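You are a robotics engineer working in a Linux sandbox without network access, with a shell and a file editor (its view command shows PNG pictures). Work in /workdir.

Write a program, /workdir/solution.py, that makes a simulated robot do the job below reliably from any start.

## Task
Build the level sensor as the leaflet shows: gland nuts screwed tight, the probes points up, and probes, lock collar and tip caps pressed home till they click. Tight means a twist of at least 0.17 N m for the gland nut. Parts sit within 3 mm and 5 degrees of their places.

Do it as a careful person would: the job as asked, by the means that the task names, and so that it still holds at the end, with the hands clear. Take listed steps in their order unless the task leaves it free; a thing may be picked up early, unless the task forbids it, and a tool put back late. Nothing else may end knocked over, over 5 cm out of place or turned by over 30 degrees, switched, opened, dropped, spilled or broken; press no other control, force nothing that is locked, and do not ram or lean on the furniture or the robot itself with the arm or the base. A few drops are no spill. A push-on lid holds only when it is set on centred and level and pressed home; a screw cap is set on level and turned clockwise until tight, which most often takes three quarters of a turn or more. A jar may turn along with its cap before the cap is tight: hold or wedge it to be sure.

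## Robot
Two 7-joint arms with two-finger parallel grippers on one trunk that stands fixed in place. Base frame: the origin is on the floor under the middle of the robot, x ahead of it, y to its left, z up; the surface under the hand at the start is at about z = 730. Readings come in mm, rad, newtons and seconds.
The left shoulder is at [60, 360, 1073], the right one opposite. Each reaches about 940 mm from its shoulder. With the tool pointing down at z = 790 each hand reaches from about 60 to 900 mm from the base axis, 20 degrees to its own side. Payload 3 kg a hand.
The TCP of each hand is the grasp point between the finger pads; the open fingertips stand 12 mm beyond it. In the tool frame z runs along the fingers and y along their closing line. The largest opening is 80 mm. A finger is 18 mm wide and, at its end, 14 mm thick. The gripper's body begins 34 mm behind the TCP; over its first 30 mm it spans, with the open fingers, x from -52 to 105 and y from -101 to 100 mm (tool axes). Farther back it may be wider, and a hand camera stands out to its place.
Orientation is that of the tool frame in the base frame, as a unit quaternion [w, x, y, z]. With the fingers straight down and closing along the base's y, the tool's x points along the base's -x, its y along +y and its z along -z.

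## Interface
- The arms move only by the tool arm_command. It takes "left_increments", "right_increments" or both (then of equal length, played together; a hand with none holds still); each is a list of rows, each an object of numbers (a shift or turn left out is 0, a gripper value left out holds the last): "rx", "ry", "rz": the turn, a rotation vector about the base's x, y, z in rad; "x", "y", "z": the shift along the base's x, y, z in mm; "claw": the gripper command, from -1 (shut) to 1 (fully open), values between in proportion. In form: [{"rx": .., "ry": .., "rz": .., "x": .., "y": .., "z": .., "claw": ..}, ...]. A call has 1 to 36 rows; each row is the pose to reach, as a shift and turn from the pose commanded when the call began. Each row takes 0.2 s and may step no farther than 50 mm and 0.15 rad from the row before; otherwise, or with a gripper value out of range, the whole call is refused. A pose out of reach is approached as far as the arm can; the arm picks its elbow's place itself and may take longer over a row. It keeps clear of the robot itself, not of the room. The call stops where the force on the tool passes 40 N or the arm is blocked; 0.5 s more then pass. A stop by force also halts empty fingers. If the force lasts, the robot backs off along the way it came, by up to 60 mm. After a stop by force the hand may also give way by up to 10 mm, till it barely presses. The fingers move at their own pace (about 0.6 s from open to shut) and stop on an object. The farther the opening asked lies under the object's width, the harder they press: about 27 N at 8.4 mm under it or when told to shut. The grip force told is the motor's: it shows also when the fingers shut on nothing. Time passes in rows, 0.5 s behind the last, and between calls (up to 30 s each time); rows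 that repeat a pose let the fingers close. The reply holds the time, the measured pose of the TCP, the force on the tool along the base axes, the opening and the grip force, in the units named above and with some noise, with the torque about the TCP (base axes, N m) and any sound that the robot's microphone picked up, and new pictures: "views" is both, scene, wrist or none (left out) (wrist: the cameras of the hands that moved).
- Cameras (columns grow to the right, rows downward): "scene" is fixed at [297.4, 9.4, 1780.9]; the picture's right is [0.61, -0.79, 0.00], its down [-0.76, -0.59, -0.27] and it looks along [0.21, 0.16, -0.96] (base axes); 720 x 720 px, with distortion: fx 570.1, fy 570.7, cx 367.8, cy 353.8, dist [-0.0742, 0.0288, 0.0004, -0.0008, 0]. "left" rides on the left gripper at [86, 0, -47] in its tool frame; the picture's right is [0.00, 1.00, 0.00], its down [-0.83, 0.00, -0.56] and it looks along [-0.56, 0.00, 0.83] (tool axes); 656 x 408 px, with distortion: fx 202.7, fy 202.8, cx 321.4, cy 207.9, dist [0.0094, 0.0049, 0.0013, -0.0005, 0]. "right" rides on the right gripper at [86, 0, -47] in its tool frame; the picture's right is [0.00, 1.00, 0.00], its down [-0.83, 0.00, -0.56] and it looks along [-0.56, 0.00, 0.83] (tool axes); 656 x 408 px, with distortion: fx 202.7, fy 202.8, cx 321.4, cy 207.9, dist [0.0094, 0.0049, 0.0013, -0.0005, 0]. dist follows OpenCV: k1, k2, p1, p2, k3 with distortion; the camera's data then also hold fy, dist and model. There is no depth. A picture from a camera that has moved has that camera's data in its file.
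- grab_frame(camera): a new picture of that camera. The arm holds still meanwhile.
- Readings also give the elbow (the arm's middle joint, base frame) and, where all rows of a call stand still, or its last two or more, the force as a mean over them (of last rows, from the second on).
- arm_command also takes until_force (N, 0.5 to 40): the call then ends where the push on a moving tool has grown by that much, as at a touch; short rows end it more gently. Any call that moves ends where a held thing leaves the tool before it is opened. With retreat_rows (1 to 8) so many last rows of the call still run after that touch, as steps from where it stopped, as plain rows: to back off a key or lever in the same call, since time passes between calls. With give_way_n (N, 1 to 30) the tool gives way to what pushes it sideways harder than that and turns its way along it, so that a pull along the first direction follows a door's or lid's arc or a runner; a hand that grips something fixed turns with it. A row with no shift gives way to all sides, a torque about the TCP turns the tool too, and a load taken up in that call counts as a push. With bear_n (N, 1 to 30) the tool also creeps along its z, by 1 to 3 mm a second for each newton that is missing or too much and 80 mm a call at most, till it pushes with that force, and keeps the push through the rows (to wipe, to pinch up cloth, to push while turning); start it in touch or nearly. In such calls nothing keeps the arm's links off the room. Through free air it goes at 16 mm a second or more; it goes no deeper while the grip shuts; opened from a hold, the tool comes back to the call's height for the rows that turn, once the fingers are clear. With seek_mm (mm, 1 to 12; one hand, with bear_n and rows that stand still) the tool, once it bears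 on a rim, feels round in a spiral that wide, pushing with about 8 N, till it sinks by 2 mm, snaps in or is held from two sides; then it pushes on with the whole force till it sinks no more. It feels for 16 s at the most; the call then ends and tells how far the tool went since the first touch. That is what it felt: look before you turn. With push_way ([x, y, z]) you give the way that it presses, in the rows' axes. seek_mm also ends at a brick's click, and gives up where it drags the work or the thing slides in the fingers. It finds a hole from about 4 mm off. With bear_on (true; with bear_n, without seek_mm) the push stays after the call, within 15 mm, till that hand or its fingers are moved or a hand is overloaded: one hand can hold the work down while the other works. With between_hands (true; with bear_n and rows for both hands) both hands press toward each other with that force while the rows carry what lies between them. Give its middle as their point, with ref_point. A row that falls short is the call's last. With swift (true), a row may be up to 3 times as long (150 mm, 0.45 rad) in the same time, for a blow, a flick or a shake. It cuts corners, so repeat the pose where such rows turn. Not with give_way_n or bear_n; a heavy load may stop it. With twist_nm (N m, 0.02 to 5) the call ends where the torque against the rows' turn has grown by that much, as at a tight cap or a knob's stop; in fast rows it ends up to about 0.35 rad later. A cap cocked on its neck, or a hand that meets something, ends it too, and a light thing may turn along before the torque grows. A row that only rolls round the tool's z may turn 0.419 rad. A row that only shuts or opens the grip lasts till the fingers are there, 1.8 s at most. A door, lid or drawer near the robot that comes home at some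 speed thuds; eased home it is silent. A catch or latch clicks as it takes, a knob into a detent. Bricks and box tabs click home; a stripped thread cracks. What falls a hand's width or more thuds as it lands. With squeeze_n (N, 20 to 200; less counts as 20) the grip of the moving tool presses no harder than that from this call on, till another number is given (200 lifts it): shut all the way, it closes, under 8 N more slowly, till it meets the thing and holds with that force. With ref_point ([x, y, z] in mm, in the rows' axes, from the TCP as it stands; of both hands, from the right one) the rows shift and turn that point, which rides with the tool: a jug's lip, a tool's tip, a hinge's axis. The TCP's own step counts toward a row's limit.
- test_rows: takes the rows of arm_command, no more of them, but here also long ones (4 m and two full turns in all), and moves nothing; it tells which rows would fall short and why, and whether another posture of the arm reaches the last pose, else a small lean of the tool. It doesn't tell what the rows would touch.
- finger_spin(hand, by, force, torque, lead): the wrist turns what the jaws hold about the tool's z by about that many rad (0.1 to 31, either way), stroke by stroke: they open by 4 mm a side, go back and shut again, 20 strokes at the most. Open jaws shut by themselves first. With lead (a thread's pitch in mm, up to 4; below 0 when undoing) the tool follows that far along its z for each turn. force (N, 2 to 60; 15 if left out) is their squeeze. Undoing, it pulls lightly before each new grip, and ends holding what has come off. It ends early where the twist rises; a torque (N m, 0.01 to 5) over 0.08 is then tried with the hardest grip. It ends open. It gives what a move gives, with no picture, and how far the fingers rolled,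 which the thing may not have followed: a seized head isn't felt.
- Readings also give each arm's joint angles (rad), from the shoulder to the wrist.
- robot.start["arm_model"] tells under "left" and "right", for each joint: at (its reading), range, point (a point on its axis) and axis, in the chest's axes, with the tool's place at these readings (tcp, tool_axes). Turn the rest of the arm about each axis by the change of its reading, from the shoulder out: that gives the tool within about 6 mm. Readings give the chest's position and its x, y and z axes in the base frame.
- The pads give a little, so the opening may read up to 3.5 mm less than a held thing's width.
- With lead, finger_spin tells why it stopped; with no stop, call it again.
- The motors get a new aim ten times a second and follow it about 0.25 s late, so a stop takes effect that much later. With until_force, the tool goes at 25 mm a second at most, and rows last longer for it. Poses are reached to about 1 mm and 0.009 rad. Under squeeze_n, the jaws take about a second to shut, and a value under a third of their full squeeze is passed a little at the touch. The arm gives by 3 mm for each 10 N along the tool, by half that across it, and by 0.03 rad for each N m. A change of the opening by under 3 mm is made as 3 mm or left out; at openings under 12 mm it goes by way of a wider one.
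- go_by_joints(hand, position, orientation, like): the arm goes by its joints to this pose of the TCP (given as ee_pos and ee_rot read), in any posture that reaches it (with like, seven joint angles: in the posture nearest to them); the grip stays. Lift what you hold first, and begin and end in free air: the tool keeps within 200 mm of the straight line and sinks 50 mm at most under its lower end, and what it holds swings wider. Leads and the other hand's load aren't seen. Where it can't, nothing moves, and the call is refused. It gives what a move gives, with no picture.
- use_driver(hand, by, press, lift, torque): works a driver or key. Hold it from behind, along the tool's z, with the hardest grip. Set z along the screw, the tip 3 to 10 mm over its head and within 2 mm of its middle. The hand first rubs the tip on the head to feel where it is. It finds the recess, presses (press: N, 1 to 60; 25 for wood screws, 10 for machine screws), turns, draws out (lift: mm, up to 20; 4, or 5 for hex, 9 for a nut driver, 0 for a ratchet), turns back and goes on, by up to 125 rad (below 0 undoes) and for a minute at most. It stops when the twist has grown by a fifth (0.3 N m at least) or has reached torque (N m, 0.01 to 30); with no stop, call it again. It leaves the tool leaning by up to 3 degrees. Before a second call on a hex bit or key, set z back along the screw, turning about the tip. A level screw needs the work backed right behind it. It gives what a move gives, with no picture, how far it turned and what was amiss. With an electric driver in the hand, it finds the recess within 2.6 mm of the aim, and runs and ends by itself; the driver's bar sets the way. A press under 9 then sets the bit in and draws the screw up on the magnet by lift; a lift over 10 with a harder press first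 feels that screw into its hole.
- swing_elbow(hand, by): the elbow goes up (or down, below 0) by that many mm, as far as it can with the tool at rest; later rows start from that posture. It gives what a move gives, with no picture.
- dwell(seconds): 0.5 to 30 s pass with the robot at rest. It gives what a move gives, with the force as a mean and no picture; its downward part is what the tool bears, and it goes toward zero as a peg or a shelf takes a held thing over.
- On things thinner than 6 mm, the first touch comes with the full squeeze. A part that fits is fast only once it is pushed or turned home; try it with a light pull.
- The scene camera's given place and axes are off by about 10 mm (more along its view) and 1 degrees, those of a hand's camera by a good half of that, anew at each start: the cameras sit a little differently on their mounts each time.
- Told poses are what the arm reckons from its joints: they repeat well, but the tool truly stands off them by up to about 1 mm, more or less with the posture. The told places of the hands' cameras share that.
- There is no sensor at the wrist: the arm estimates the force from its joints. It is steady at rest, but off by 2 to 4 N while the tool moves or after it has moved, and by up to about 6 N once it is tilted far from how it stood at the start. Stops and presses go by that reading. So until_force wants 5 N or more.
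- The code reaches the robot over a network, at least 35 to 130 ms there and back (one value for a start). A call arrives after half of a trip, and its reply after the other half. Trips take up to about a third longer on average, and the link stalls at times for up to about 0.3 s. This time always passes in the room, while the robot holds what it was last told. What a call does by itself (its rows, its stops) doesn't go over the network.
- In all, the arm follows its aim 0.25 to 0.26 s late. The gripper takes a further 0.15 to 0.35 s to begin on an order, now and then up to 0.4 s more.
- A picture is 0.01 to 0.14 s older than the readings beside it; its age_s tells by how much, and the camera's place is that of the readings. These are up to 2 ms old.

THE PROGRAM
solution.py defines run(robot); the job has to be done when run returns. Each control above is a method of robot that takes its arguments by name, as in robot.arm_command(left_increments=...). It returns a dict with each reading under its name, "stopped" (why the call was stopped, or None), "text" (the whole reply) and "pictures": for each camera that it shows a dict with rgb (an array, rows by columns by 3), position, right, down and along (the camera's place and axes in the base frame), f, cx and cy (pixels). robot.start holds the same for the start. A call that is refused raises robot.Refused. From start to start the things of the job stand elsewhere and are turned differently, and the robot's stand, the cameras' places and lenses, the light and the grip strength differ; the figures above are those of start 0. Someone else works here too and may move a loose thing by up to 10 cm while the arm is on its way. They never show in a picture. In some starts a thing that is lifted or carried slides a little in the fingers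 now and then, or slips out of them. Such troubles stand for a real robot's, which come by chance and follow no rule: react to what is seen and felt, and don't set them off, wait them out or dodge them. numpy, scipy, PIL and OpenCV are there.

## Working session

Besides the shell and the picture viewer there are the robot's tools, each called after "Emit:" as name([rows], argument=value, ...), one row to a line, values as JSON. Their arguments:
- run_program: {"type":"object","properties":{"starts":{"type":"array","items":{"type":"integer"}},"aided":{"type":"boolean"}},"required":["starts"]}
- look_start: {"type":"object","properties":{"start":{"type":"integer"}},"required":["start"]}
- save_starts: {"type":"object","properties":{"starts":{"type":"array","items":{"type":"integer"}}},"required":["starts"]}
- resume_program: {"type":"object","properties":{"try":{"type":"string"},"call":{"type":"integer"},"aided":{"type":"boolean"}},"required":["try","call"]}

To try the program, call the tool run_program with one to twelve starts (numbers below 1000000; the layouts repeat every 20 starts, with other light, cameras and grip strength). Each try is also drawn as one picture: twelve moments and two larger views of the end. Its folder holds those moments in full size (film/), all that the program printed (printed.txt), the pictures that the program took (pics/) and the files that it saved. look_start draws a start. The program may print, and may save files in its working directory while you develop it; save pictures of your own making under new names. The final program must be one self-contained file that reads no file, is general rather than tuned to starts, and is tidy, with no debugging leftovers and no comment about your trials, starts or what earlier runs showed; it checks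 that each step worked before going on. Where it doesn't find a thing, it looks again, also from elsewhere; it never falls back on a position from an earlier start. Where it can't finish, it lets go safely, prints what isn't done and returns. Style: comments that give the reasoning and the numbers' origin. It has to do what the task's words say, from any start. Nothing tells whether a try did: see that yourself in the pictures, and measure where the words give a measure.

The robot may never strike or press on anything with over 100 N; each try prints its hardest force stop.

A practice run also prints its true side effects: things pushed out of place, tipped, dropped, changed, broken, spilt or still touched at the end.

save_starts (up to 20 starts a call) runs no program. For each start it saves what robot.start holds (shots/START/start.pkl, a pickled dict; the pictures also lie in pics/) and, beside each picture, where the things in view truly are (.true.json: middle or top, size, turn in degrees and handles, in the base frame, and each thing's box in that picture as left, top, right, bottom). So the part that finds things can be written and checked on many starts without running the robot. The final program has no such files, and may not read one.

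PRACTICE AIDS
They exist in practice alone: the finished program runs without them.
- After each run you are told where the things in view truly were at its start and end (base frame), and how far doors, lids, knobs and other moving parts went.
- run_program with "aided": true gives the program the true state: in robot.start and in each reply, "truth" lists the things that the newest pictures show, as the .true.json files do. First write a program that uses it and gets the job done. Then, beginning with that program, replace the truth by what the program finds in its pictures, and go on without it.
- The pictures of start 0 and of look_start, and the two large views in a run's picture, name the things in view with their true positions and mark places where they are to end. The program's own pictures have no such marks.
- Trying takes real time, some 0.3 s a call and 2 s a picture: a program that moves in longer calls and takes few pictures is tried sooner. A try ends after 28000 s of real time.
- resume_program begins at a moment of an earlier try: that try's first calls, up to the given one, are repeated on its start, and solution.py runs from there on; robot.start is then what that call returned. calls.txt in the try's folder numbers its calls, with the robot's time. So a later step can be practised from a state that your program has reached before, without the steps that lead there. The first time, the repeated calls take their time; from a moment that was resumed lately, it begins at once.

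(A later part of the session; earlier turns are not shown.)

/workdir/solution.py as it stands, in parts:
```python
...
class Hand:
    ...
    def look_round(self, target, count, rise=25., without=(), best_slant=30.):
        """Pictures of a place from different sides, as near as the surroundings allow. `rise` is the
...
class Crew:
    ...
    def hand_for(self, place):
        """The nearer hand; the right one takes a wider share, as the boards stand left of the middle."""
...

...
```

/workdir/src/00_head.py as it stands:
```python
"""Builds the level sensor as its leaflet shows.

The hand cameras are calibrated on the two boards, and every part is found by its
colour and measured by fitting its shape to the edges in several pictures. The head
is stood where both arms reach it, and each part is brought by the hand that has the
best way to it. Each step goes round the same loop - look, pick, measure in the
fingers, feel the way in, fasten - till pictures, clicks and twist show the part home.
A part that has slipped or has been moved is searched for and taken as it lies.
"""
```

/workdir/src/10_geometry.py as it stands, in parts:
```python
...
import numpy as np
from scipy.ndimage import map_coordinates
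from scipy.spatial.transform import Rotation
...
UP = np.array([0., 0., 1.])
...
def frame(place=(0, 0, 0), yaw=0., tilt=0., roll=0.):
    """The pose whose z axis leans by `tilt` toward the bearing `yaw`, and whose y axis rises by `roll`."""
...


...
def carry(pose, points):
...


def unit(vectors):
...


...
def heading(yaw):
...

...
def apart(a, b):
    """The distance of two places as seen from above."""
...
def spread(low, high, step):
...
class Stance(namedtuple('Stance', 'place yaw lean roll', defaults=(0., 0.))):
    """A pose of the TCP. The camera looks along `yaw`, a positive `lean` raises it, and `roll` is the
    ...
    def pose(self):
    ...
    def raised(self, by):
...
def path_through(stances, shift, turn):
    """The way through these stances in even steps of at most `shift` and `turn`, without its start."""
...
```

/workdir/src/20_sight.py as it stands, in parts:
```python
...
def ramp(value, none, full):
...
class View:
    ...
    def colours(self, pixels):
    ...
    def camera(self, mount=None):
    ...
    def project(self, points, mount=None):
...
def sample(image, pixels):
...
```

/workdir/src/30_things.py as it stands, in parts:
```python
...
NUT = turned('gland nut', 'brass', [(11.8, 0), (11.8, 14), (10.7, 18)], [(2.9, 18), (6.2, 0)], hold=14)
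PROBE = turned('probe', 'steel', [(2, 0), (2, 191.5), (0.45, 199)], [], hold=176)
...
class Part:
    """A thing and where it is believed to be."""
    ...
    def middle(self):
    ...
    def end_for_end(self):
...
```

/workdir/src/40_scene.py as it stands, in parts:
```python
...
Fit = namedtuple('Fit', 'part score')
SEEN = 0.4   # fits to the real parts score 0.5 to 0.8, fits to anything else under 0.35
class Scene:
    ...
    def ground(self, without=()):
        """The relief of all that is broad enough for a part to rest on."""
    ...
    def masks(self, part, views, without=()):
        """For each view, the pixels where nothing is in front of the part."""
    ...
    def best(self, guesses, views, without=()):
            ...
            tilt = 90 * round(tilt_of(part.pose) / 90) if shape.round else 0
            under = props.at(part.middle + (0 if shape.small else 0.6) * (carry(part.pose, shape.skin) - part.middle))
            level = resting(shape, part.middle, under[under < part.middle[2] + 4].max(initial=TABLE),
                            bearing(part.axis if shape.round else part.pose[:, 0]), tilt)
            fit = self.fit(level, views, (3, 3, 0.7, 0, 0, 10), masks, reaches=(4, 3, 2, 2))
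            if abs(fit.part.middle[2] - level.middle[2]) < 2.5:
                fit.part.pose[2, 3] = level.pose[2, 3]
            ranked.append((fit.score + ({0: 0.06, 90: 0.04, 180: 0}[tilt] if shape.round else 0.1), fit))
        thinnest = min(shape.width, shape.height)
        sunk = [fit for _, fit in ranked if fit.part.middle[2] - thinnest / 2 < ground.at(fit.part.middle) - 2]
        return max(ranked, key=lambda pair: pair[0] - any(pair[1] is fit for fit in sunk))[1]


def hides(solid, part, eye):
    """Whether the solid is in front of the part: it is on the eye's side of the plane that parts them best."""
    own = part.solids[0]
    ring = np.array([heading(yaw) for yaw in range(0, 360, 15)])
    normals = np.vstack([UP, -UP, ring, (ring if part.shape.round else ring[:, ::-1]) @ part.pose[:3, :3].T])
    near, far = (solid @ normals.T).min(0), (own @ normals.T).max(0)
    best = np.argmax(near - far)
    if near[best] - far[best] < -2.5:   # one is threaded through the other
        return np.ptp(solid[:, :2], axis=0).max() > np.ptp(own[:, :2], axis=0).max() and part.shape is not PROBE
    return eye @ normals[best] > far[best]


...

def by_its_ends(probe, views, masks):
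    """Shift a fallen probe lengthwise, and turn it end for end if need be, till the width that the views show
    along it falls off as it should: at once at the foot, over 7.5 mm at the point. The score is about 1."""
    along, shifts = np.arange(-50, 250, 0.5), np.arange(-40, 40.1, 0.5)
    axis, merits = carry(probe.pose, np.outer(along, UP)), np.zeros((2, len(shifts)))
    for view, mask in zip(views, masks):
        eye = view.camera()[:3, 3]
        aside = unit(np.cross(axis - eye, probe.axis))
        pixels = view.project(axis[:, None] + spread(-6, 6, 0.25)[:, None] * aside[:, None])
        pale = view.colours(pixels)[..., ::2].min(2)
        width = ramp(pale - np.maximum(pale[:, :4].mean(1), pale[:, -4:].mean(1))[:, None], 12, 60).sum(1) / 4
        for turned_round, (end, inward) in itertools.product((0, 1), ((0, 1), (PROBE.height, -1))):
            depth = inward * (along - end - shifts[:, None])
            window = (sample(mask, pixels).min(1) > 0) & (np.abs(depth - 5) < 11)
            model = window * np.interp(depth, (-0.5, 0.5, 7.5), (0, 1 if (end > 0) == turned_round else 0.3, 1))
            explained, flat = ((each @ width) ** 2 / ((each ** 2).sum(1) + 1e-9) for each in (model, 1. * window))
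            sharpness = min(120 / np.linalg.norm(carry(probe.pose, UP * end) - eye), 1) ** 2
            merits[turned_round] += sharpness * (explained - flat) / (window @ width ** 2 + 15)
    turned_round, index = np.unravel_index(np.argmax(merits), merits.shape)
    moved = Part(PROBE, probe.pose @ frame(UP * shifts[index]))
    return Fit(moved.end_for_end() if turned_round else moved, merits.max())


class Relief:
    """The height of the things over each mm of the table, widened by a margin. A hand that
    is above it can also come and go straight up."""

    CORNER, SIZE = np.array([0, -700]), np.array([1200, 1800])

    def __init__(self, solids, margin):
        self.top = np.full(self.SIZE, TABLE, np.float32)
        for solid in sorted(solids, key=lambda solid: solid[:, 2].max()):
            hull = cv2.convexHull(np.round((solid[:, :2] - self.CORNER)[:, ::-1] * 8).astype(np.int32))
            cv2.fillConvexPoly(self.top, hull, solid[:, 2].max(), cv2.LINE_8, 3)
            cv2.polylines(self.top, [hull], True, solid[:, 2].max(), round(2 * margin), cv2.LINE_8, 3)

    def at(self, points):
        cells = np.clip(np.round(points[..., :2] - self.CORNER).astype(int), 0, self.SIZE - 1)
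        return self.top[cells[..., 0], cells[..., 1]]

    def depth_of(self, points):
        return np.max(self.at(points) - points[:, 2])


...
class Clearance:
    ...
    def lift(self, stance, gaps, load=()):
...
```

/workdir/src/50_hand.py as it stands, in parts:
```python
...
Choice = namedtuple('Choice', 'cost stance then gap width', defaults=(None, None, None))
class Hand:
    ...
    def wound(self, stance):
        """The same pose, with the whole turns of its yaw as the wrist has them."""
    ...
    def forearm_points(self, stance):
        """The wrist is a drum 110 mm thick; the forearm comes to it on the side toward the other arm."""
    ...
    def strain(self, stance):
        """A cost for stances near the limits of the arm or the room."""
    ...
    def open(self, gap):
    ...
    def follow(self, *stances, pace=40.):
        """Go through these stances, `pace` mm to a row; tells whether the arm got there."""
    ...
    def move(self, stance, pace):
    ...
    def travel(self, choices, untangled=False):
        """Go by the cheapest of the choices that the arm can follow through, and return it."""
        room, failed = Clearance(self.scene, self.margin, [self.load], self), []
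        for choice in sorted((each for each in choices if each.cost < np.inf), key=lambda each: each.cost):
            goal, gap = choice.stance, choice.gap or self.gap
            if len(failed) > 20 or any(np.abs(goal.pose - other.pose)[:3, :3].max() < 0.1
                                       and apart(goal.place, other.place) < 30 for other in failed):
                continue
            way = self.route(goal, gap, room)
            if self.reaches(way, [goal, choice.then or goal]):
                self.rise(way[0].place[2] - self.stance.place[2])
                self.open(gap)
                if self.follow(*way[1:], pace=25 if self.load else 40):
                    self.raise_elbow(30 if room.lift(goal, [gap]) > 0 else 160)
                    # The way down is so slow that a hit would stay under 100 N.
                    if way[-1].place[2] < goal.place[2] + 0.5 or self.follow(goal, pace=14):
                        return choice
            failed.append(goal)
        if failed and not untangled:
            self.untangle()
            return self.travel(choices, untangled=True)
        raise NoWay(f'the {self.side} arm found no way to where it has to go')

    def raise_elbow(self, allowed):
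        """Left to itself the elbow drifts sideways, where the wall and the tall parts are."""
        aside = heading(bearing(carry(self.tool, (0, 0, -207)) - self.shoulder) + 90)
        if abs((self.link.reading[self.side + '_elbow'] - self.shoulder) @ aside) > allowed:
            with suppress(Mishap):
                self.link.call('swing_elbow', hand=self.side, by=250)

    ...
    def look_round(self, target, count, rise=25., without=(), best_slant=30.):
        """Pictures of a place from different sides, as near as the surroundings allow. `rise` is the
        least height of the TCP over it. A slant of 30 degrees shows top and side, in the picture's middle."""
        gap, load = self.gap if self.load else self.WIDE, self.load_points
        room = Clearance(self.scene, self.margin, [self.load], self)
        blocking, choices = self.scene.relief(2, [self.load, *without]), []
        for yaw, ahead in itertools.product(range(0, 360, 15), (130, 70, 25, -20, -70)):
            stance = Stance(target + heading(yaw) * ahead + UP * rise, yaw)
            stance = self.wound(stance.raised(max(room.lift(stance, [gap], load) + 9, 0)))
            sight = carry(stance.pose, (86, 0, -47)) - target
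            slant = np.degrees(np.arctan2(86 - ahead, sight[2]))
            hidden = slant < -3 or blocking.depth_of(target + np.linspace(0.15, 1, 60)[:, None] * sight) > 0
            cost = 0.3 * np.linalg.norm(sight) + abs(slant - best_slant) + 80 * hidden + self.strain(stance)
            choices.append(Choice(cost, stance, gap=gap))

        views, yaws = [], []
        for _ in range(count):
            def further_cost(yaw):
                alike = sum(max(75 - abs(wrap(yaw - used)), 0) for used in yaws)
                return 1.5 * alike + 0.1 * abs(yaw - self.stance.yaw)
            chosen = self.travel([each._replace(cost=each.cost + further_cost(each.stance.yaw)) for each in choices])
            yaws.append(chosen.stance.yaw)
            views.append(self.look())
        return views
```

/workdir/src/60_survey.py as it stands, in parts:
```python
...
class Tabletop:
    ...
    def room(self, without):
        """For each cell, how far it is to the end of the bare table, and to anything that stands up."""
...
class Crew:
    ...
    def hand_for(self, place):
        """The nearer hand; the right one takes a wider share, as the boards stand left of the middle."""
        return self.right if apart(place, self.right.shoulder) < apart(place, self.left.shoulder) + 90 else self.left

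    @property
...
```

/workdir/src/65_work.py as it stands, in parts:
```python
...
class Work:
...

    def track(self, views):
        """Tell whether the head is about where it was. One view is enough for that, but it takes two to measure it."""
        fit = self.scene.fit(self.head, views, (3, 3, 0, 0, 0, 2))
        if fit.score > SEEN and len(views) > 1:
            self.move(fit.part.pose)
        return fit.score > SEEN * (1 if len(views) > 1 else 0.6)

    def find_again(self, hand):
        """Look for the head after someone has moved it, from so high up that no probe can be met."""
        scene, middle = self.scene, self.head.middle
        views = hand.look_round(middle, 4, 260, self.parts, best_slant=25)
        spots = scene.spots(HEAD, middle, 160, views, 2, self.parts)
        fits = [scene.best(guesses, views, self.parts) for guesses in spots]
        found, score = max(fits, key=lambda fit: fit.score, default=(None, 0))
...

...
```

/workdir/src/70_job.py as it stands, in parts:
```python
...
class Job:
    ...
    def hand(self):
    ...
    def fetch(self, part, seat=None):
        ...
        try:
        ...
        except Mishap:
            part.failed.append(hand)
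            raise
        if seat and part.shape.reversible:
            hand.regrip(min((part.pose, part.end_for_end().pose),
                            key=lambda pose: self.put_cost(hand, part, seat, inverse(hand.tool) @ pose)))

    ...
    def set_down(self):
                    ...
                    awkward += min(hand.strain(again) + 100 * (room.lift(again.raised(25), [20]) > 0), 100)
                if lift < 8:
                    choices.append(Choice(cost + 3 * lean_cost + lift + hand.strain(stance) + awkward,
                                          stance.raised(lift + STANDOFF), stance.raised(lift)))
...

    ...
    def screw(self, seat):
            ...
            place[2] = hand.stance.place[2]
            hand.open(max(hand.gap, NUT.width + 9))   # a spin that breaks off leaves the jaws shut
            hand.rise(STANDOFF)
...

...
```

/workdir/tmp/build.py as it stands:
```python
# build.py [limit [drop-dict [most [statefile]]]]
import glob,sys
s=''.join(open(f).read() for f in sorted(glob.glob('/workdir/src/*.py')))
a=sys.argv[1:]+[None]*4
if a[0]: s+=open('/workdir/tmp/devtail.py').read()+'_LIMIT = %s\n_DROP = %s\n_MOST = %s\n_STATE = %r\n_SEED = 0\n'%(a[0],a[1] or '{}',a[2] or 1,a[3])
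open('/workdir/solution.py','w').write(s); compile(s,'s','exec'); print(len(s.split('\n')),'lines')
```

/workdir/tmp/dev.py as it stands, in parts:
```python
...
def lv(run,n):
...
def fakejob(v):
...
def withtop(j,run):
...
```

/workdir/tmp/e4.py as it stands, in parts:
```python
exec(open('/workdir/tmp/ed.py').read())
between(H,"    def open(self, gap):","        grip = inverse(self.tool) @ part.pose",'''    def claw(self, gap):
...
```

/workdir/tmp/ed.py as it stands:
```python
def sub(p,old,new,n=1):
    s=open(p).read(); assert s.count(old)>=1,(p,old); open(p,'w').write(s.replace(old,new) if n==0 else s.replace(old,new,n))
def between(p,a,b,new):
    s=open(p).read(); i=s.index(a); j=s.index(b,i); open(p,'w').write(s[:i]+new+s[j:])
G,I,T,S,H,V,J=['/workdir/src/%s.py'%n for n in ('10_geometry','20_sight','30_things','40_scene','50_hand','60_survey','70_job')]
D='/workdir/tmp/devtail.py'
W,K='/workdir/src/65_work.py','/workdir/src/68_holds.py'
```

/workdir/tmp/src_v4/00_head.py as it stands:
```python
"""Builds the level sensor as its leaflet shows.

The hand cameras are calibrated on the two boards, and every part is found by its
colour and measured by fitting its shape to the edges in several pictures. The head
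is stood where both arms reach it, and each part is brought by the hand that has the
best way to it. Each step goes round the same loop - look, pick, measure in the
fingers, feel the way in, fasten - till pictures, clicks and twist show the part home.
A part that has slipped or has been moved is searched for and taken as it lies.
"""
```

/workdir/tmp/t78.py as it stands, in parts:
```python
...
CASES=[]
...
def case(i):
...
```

View /workdir/tmp/a.png

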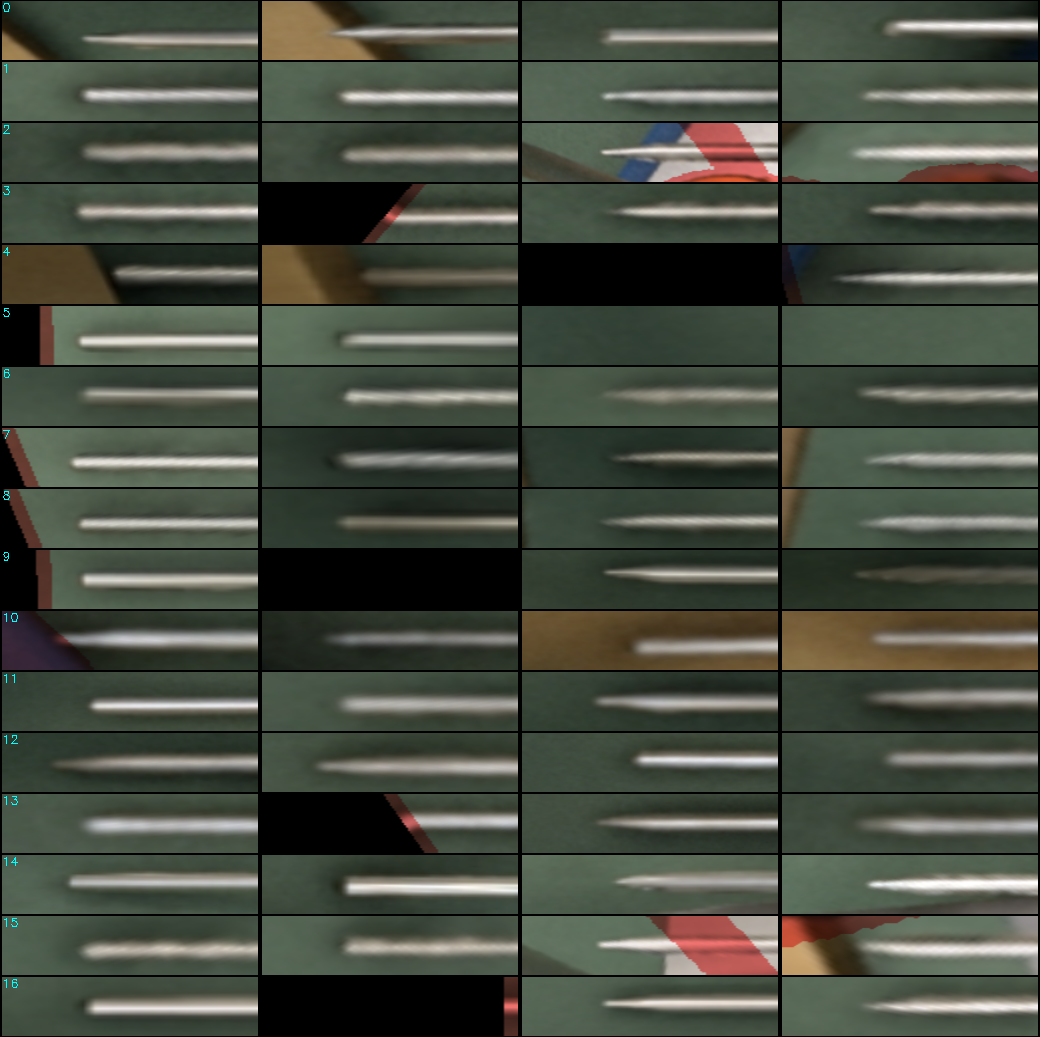

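```bash
cd /workdir; cat > tmp/t83.py <<'E'
exec(open('/workdir/tmp/t82.py').read().split("if __name__=='__main__':\n    sheet")[0])
from scipy.ndimage import maximum_filter1d
DATA=[(vs,ms,p,t.end_for_end() if i in (0,10,12) else t) for i,(vs,ms,p,t) in enumerate(DATA)]
def ends2(probe, views, masks, play=9, tip=0.1, L=7.5, blunt=0.8, half=11, bgd=25, c=5, floor=1e4):
    along, shifts = np.arange(-50, 250, 0.5), np.arange(-40, 40.1, 0.5)
    axis, merits = carry(probe.pose, np.outer(along, UP)), np.zeros((2, len(shifts)))
    for view, mask in zip(views, masks):
        eye = view.camera()[:3, 3]
        aside = unit(np.cross(axis - eye, probe.axis))
        pixels = view.project(axis[:, None] + spread(-6, 6, 0.25)[:, None] * aside[:, None])
        pale = view.colours(pixels)[..., ::2].min(2)
        left, right = pale[:, :4].mean(1), pale[:, -4:].mean(1)
        width = np.maximum(pale - np.maximum(left, right)[:, None] - 5, 0).sum(1) / 4
        plain = (sample(mask, pixels).min(1) > 0) & (np.abs(left - right) < bgd) & (left < 150)
        for turned_round, (end, inward) in itertools.product((0, 1), ((0, 1), (PROBE.height, -1))):
            depth = inward * (along - end - shifts[:, None])
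            window = plain & (np.abs(depth - c) < half)
            model = window * (np.interp(depth, (-blunt, blunt), (0, 1)) if (end > 0) == turned_round else np.interp(depth, (-0.5, 0.5, L), (0, tip, 1)))
            explained, flat = ((each @ width) ** 2 / ((each ** 2).sum(1) + 1e-9) for each in (model, 1. * window))
            sharpness = min(120 / np.linalg.norm(carry(probe.pose, UP * end) - eye), 1) ** 2
            m = sharpness * MER(explained, flat, window @ width ** 2 + floor)
            merits[turned_round] += maximum_filter1d(m, play) * 0.8 + 0.2 * m
    turned_round, index = np.unravel_index(np.argmax(merits), merits.shape)
    moved = Part(PROBE, probe.pose @ frame(UP * shifts[index]))
    return Fit(moved.end_for_end() if turned_round else moved, merits.max()), merits.max(1)
def trial(**k):
    out=[]
    for vs,ms,p,t in DATA:
        f,m=ends2(p,vs,ms,**k); right=int(p.axis@t.axis<0); out.append((m[right]-m[1-right],f.score,(f.part.middle-t.middle)@t.axis))
    o=np.array(out); print(k,'wrong',np.nonzero(o[:,0]<=0)[0]); print(' ',o[:,0]); print(' ',o[:,1]); print(' ',o[:,2].round(1))
MER=lambda e,f,t:(e-f)/t
trial()
MER=lambda e,f,t:(e-f)/(t-f)
trial()
trial(floor=3e3)
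trial(play=5)
E
python tmp/t83.py
```

```text
{} wrong [ 2  4  6 12 15]
  [ 0.12  0.11 -0.04  0.32 -0.16  0.   -0.05  0.33  0.22  0.19  0.09  0.16 -0.07  0.17  0.19 -0.13  0.21]
  [1.7  1.61 1.34 2.04 1.49 1.11 1.29 1.62 1.62 1.47 1.47 2.22 1.68 1.69 1.91 1.39 1.52]
  [ 3.   1.  -1.   0.  -0.5  0.5 -3.   0.   0.5  0.5  3.5  0.5 -0.5  0.5  0.5 -2.   0. ]
{} wrong [0]
  [-0.05  0.33  0.15  0.52  0.37  0.26  0.28  0.41  0.24  0.54  0.64  0.54  0.28  0.33  0.12  0.05  0.41]
  [3.86 4.35 3.25 5.43 4.39 3.34 3.57 4.42 4.56 4.09 4.23 6.11 4.65 4.38 4.95 3.17 4.18]
  [-0.5  0.5  2.  -0.5  3.5  0.   0.5 -1.  -0.5  0.   3.   0.5  3.   0.   0.   1.  -0.5]
{'floor': 3000.0} wrong []
  [0.03 0.31 0.17 0.52 0.41 0.28 0.3  0.41 0.23 0.61 0.73 0.56 0.34 0.34 0.06 0.05 0.42]
  [3.63 4.51 3.57 5.57 4.86 3.51 3.8  4.63 4.75 4.47 4.6  6.29 4.84 4.67 5.07 3.31 4.31]
  [ 1.5  0.5  2.  -0.5  3.5  0.   0.5 -1.  -0.5  0.   3.   0.5  3.   0.   0.   1.  -0.5]
{'play': 5} wrong [0]
  [-0.24  0.31  0.12  0.52  0.34  0.28  0.28  0.39  0.18  0.54  0.67  0.53  0.23  0.31  0.12  0.06  0.41]
  [3.59 4.29 3.21 5.41 4.33 3.33 3.56 4.37 4.46 4.08 4.16 6.08 4.58 4.37 4.95 3.15 4.15]
  [-1.   0.   2.  -0.5  3.5  0.   0.5 -0.5 -0.5  0.   3.   0.   3.   0.   0.   1.  -0.5]
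```

```bash
cd /workdir; python - <<'E'
s=open('tmp/t83.py').read().split("MER=lambda e,f,t:(e-f)/t\n")[0]
s+='''
MER=lambda e,f,t:-np.log(1.02-np.maximum(e-f,0)/(t-f))
trial(floor=300); trial(floor=300,play=13); trial(floor=300,play=13,tip=0.2,L=7); trial(floor=300,play=13,half=9,c=4); trial(floor=300,play=13,half=9,c=4,blunt=0.5)
trial(floor=1000,play=13,half=9,c=4,bgd=15)
'''
open('tmp/t84.py','w').write(s)
E
python tmp/t84.py
```

```text
{'floor': 300} wrong []
  [1.25 3.75 1.71 5.16 3.19 3.1  3.6  5.23 3.63 5.77 2.72 6.75 4.05 3.98 3.48 0.76 5.  ]
  [12.34 13.   10.1  16.29 14.14 10.36 11.97 14.85 14.69 14.45 12.16 20.02 14.99 14.47 15.22  8.49 13.61]
  [ 2.5  0.5  1.   0.   3.5  0.5  0.5 -0.5  0.   0.   3.   0.5  3.5  0.   0.5  1.   0. ]
{'floor': 300, 'play': 13} wrong []
  [1.17 3.98 1.76 5.15 3.29 3.1  3.6  5.21 3.63 5.77 2.53 6.82 4.06 4.   3.48 0.79 5.06]
  [12.66 13.26 10.23 16.31 14.29 10.36 11.97 14.91 14.84 14.46 12.45 20.09 15.05 14.5  15.22  8.61 13.69]
  [ 1.   0.5  1.   0.   3.5  0.   0.5 -0.5  0.   0.   3.   0.5  3.5  0.   0.5  1.   0.5]
{'floor': 300, 'play': 13, 'tip': 0.2, 'L': 7} wrong []
  [1.17 3.88 1.96 5.12 3.38 3.19 3.58 5.21 3.55 5.62 2.31 6.72 4.08 3.95 3.36 1.09 4.99]
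  [12.76 13.11 10.36 16.25 14.15 10.37 11.86 14.87 14.82 14.27 12.07 19.84 14.91 14.28 15.12  8.93 13.57]
  [ 1.   0.5  1.  -0.5  3.   0.   0.5 -0.5  0.   0.   2.5  0.5  3.  -0.5  0.5  0.5  0. ]
{'floor': 300, 'play': 13, 'half': 9, 'c': 4} wrong []
  [1.92 4.81 2.17 6.81 4.02 3.56 4.07 5.94 4.29 6.39 5.07 7.53 4.33 4.93 3.24 1.48 6.26]
  [13.05 13.69 10.1  17.04 14.48 10.47 11.99 15.24 14.86 14.57 13.94 20.2  14.98 14.77 14.65  8.46 14.22]
  [ 1.   0.5  1.   0.   3.   0.5  0.5 -0.5  0.   0.   3.   0.5  3.5  0.   0.5  1.   0.5]
{'floor': 300, 'play': 13, 'half': 9, 'c': 4, 'blunt': 0.5} wrong []
  [1.92 5.15 2.19 7.33 3.98 3.53 4.24 6.37 4.74 6.49 5.34 7.32 4.06 4.95 4.   1.9  6.66]
  [12.65 13.61  9.79 16.93 14.19 10.17 11.79 15.03 14.63 14.33 13.53 19.39 14.31 14.16 14.68  8.29 14.14]
  [ 1.   0.5  1.   0.   3.   0.   0.5 -0.5  0.   0.   3.   0.5  3.5  0.   0.5  1.   0.5]
{'floor': 1000, 'play': 13, 'half': 9, 'c': 4, 'bgd': 15} wrong []
  [2.32 4.79 1.54 6.56 2.29 3.37 3.79 5.5  4.09 5.77 2.36 7.14 4.   4.57 2.02 2.04 5.97]
  [12.22 13.43  8.71 16.72 13.62 10.1  11.43 14.55 14.43 13.46  8.9  19.68 14.47 14.14 14.7   8.79 13.81]
  [ 2.5  0.5  1.   0.   4.   0.5  0.5 -0.5  0.   0.   3.   0.5  3.5  0.   0.5  0.5  0.5]
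```

```bash
cd /workdir; python - <<'E'
exec(open('tmp/ed.py').read())
between(S,"def by_its_ends(","class Relief:",'''def by_its_ends(probe, views, masks):
    """Shift a fallen probe lengthwise, and turn it end for end if need be, till its light falls off as it should:
    at once at the foot, over 7.5 mm at the point. Blur spreads the light but keeps its sum. The score is about 1."""
    along, shifts = np.arange(-50, 250, 0.5), np.arange(-40, 40.1, 0.5)
    axis, merits = carry(probe.pose, np.outer(along, UP)), np.zeros((2, len(shifts)))
    for view, mask in zip(views, masks):
        eye = view.camera()[:3, 3]
        aside = unit(np.cross(axis - eye, probe.axis))
        pixels = view.project(axis[:, None] + spread(-6, 6, 0.25)[:, None] * aside[:, None])
        pale = view.colours(pixels)[..., ::2].min(2)
        left, right = pale[:, :4].mean(1), pale[:, -4:].mean(1)
        light = np.maximum(pale - np.maximum(left, right)[:, None] - 5, 0).sum(1) / 4
        on_plain_ground = (sample(mask, pixels).min(1) > 0) & (np.abs(left - right) < 25) & (left < 150)
        for turned_round, (end, inward) in itertools.product((0, 1), ((0, 1), (PROBE.height, -1))):
            depth = inward * (along - end - shifts[:, None])
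            window = on_plain_ground & (np.abs(depth - 4) < 9)
            model = window * ramp(depth, -0.5, 0.5 if (end > 0) == turned_round else 7.5)
            explained, flat = ((each @ light) ** 2 / ((each ** 2).sum(1) + 1e-9) for each in (model, 1. * window))
            merit = -np.log(1.02 - np.maximum(explained - flat, 0) / (window @ light ** 2 - flat + 300))
            sharpness = min(120 / np.linalg.norm(carry(probe.pose, UP * end) - eye), 1) ** 2
            merits[turned_round] += sharpness * (merit + 4 * maximum_filter1d(merit, 13))   # a view may be 3 mm off
    turned_round, index = np.unravel_index(np.argmax(merits), merits.shape)
    moved = Part(PROBE, probe.pose @ frame(UP * shifts[index]))
    return Fit(moved.end_for_end() if turned_round else moved, merits.max() / 60)


''')
sub(G,"from scipy.ndimage import map_coordinates","from scipy.ndimage import map_coordinates, maximum_filter1d") if 'map_coordinates' in open(G).read() else sub('/workdir/src/00_head.py',"from scipy.ndimage import map_coordinates","from scipy.ndimage import map_coordinates, maximum_filter1d")
E
cat > tmp/t85.py <<'E'
import sys; sys.argv=['x']
exec(open('/workdir/tmp/t78.py').read().split("if __name__")[0])
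for i in range(len(CASES)):
    vs,sc,p=case(i); ms=sc.masks(p,vs,[p]); f=by_its_ends(p,vs,ms)
    nul=[by_its_ends(Part(PROBE,p.pose@frame(d)),vs,ms).score for d in ((0,20,0),(0,-20,0),(0,0,90),(0,0,-90))]
    print(i,'%.2f'%f.score,'flip'*int(f.part.axis@p.axis<0),np.array(nul), CASES[i][2][-5:])
E
python tmp/t85.py; head -12 src/00_head.py | tail -4; head -12 src/10_geometry.py
```

```text
0 1.06 flip [0.08 0.   0.5  0.19] t 90 
1 1.13  [-0.01 -0.01  0.02 -0.01] t 90 
2 0.82  [0.21 0.06 0.15 0.03]  flip
3 1.40 flip [-0.01 -0.01 -0.01  0.03]  flip
4 1.18  [ 0.03  0.01  0.02 -0.  ]  flip
5 0.85  [ 0.01 -0.01 -0.01  0.02] t 90 
6 0.98 flip [-0.01 -0.01 -0.01 -0.  ]  flip
7 1.25  [-0.01  0.01  0.07  0.05] t 90 
8 1.22  [ 0.04 -0.    0.07  0.1 ] t 90 
9 1.20 flip [-0.   -0.01  0.04  0.02]  flip
10 1.11 flip [ 0.27 -0.01  0.03  0.18] t 94 
11 1.61 flip [-0.01 -0.01 -0.01 -0.01]  flip
12 1.19  [-0.01 -0.01 -0.01  0.06]  flip
13 1.17  [-0.01 -0.01  0.    0.07] t 90 
14 1.22  [ 0.42  0.35  0.08 -0.  ] t 71 
15 0.69  [0.08 0.09 0.07 0.11]  flip
16 1.17  [-0.01 -0.01 -0.01 -0.01] t 90 
best way to it. Each step goes round the same loop - look, pick, measure in the
fingers, feel the way in, fasten - till pictures, clicks and twist show the part home.
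A part that has slipped or has been moved is searched for and taken as it lies.
"""
import itertools
import re
from collections import namedtuple
from contextlib import suppress
from functools import lru_cache

import cv2
import numpy as np
from scipy.ndimage import map_coordinates, maximum_filter1d
from scipy.spatial.transform import Rotation

# ---------------------------------------------------------------------------
```

```bash
cd /workdir; cp -r src tmp/src_v3; python - <<'E'
exec(open('tmp/ed.py').read())
# 1
sub(J,"hand.open(max(hand.gap, NUT.width + 9))   # a spin that breaks off leaves the jaws shut","hand.open(NUT.width + 9)   # a spin that breaks off leaves the jaws shut")
# 2
between(S,"        thinnest = min(shape.width, shape.height)\n","\n\ndef hides(",'''
        def sunk(fit):
            return ground.at(fit.part.middle) + min(shape.width, shape.height) / 2 - fit.part.middle[2]

        best = max(ranked, key=lambda pair: pair[0] - (sunk(pair[1]) > 2))[1]
        best.part.pose[2, 3] += np.clip(sunk(best), 0, 2)
        return best
''')
sub(J,"""            part.failed.append(hand)
            raise
        if seat and""","""            part.failed.append(hand)
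            self.crew.measured = None
            raise
        if seat and""")
# 3
sub(J,"""                if lift < 8:
                    choices.append(Choice(cost + 3 * lean_cost + lift + hand.strain(stance) + awkward,""","""                if lift < 14:
                    choices.append(Choice(cost + 3 * lean_cost + lift ** 2 / 4 + hand.strain(stance) + awkward,""")
# 4
between(W,"    def track(self, views):","    def find_again(",'''    def fit_from(self, pose, views):
        self.move(pose)
        return self.scene.fit(self.head, views, (3, 3, 0, 0, 0, 2))

    def track(self, views):
        """Tell whether the head is about where it was. One view is enough for that, but it takes two to measure it."""
        was = self.head.pose
        fit = self.fit_from(was, views)
        if len(views) == 1:
            return fit.score > 0.6 * SEEN
        if fit.score < 0.55 or apart(fit.part.foot, was[:3, 3]) > 3:   # it may have caught the long sides alone
            fit = max((self.fit_from(fit.part.pose @ frame((x, 0, 0)), views) for x in (0, -12, 12, -24, 24)),
                      key=lambda fit: fit.score)
        self.move(fit.part.pose if fit.score > SEEN else was)
        return fit.score > SEEN

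''')
# 5
between(H,"                if self.follow(*way[1:], pace=25 if self.load else 40):","            failed.append(goal)",'''                if self.follow(*way[1:], pace=25 if self.load else 40) and self.descend(goal, room):
                    return choice
''')
sub(H,'''    def raise_elbow(self, allowed):
        """Left to itself the elbow drifts sideways, where the wall and the tall parts are."""
''','''    def descend(self, goal, room):
        """Go down so slowly that a hit would stay under 100 N, and in stages if the forearm
        has little room. Tells whether the arm got there."""
        cramped = room.widest.depth_of(self.forearm_points(goal)) > -12
        for stance in path_through([self.stance, self.wound(goal)], 60 if cramped else 1e3, 90):
            self.raise_elbow(30 if cramped else 120)
            if self.stance.place[2] > stance.place[2] + 1.5 and not self.follow(stance, pace=14):
                return False
        return True

    def raise_elbow(self, allowed):
        """Left to itself the elbow drifts sideways, where the wall and the tall parts are."""
''')
# 7
between(H,"        for yaw, ahead in itertools.product(range(0, 360, 15), (130, 70, 25, -20, -70)):","        views, yaws = [], []",'''        for yaw, ahead, lean in itertools.product(range(0, 360, 15), (130, 70, 25, -20, -70), (0, -25, 35)):
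            stance = Stance(target + heading(yaw) * ahead + UP * rise, yaw, lean)   # leaning, the hand reaches further
            stance = self.wound(stance.raised(max(room.lift(stance, [gap], load) + 9, 0)))
            sight = carry(stance.pose, (86, 0, -47)) - target
            slant = np.degrees(np.arctan2(-sight @ heading(yaw), sight[2]))
            hidden = blocking.depth_of(target + np.linspace(0.15, 1, 60)[:, None] * sight) > 0
            if -5 < slant + lean < 72:   # the picture's height
                cost = 0.3 * np.linalg.norm(sight) + abs(slant - best_slant) + 80 * hidden + 70 * bool(lean)
                choices.append(Choice(cost + self.strain(stance), stance, gap=gap))

''')
sub(V,'''        return self.right if apart(place, self.right.shoulder) < apart(place, self.left.shoulder) + 90 else self.left
''','''        to_left, to_right = (apart(place, hand.shoulder) for hand in self.hands)
        return self.right if to_right < to_left + 90 * (to_right < 760) else self.left
''')
E
awk 'length>120' src/*.py; sed -n '/def travel/,/def unwind/p' src/50_hand.py; cat tmp/t77.py
```

```text
    def travel(self, choices, untangled=False):
        """Go by the cheapest of the choices that the arm can follow through, and return it."""
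        room, failed = Clearance(self.scene, self.margin, [self.load], self), []
        for choice in sorted((each for each in choices if each.cost < np.inf), key=lambda each: each.cost):
            goal, gap = choice.stance, choice.gap or self.gap
            if len(failed) > 20 or any(np.abs(goal.pose - other.pose)[:3, :3].max() < 0.1
                                       and apart(goal.place, other.place) < 30 for other in failed):
                continue
            way = self.route(goal, gap, room)
            if self.reaches(way, [goal, choice.then or goal]):
                self.rise(way[0].place[2] - self.stance.place[2])
                self.open(gap)
                if self.follow(*way[1:], pace=25 if self.load else 40) and self.descend(goal, room):
                    return choice
            failed.append(goal)
        if failed and not untangled:
            self.untangle()
            return self.travel(choices, untangled=True)
        raise NoWay(f'the {self.side} arm found no way to where it has to go')

    def descend(self, goal, room):
        """Go down so slowly that a hit would stay under 100 N, and in stages if the forearm
        has little room. Tells whether the arm got there."""
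        cramped = room.widest.depth_of(self.forearm_points(goal)) > -12
        for stance in path_through([self.stance, self.wound(goal)], 60 if cramped else 1e3, 90):
            self.raise_elbow(30 if cramped else 120)
            if self.stance.place[2] > stance.place[2] + 1.5 and not self.follow(stance, pace=14):
                return False
        return True

    def raise_elbow(self, allowed):
        """Left to itself the elbow drifts sideways, where the wall and the tall parts are."""
        aside = heading(bearing(carry(self.tool, (0, 0, -207)) - self.shoulder) + 90)
        if abs((self.link.reading[self.side + '_elbow'] - self.shoulder) @ aside) > allowed:
            with suppress(Mishap):
                self.link.call('swing_elbow', hand=self.side, by=250)

    def unwind(self):
exec(open('/workdir/tmp/dev.py').read())
import re
print(AM['left']['range'],AM['right']['range'])
R=[]
for d in sorted(glob.glob('runs/02[013]_start*')):
    fl=0;n=0
    for l in open(d+'/log.txt'):
        m=re.search(r'look v(\d+) (\w+) \[(.*?)\] (\S+) (\S+) q \[(.*?)\]',l)
        if not m: continue
        side=m.group(2); p=np.array(m.group(3).split(),float); q=np.array(m.group(6).split(),float)
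        pts,axs,tcp=fk(side,q); sh=pts[0]; st=Stance(p,float(m.group(4)),float(m.group(5)))
        a=(pts[3]-sh)@heading(bearing(carry(st.pose,(0,0,-207))-sh)+90)
        R.append((side=='left',abs(q[2])>1.6,a,p[2],q[4])); fl+=abs(q[2])>1.6; n+=1
    print(d[-11:],'%d/%d'%(fl,n),end='; ')
R=np.array(R); print()
for L in (0,1):
  for F in (0,1):
    for lo,hi in ((0,800),(800,900),(900,1200)):
        s=R[(R[:,0]==L)&(R[:,1]==F)&(R[:,3]>lo)&(R[:,3]<=hi)]
        if len(s): print(L,F,lo,len(s),np.percentile(s[:,2],(0,2,10,50,90,98,100)).round())
```

```bash
cd /workdir; python tmp/build.py 17 "{'*':0.14,'probe':0.25,'head':0.05}" 2 && python -c "import ast;ast.parse(open('solution.py').read())" && tail -c 300 solution.py; grep -n "^_LIMIT\|_DROP *=" solution.py; cat > tmp/t86.py <<'E'
exec(open('/workdir/tmp/dev.py').read())
v=lv('023_start77',91); j=withtop(fakejob(v),'023_start77')
for tgt in ((812,86,742),(880,200,742),(600,0,742)):
    tgt=np.array(tgt,float); h=j.crew.hand_for(tgt); got=[]
    h.travel=lambda cs:(got.append(min(cs,key=lambda c:c.cost)),got[-1])[1]; h.look=lambda:None
    t=time.time(); h.look_round(tgt,3,33); print(h.side,time.time()-t,[(round(c.cost),c.stance.place.round(),c.stance.yaw,c.stance.lean) for c in got])
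v1,v2=lv('023_start61',223),lv('023_start61',224); v1.lens=v2.lens; j=fakejob(v2); w=j.work
p0=w.head.pose
for d in ((0,0),(18,0),(-25,3),(10,8)):
    w.move(p0@frame((*d,0))); print(d,w.track([v1,v2]),w.head.foot-p0[:3,3])
E
python tmp/t86.py
```

```text
2285 lines
at).sum())) + _SEED)
    robot = _Robot(robot)
    if _STATE: _restore(robot, _STATE)
    SEATS = SEATS[:_LIMIT]
    try: _run(robot)
    except Exception:
        _log(_tb.format_exc()); raise
    _log('END')
_LIMIT = 17
_DROP = {'*':0.14,'probe':0.25,'head':0.05}
_MOST = 2
_STATE = None
_SEED = 0
2280:_LIMIT = 17
2281:_DROP = {'*':0.14,'probe':0.25,'head':0.05}
left 0.27048826217651367 [(60, array([751.,  51., 775.]), np.float64(-150.0), 0), (67, array([795.,  96., 820.]), np.float64(-29.999999999999957), 0), (81, array([798.,  72., 775.]), np.float64(44.999999999999986), 0)]
left 0.2493133544921875 [(163, array([812., 218., 824.]), np.float64(-15.000000000000014), 0), (187, array([812., 182., 904.]), np.float64(-165.00000000000003), 0), (202, array([831., 151., 856.]), np.float64(44.999999999999986), 0)]
right 0.2661912441253662 [(44, array([618., -18., 782.]), np.float64(-45.00000000000003), 0), (46, array([600.,  25., 782.]), np.float64(89.99999999999999), 0), (61, array([532.,  18., 775.]), np.float64(165.0), 0)]
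(0, 0) True [-0.12 -0.43  0.  ]
(18, 0) True [-0.16 -0.42  0.  ]
(-25, 3) True [-0.15 -0.45  0.  ]
(10, 8) True [-0.21 -0.43  0.  ]
```

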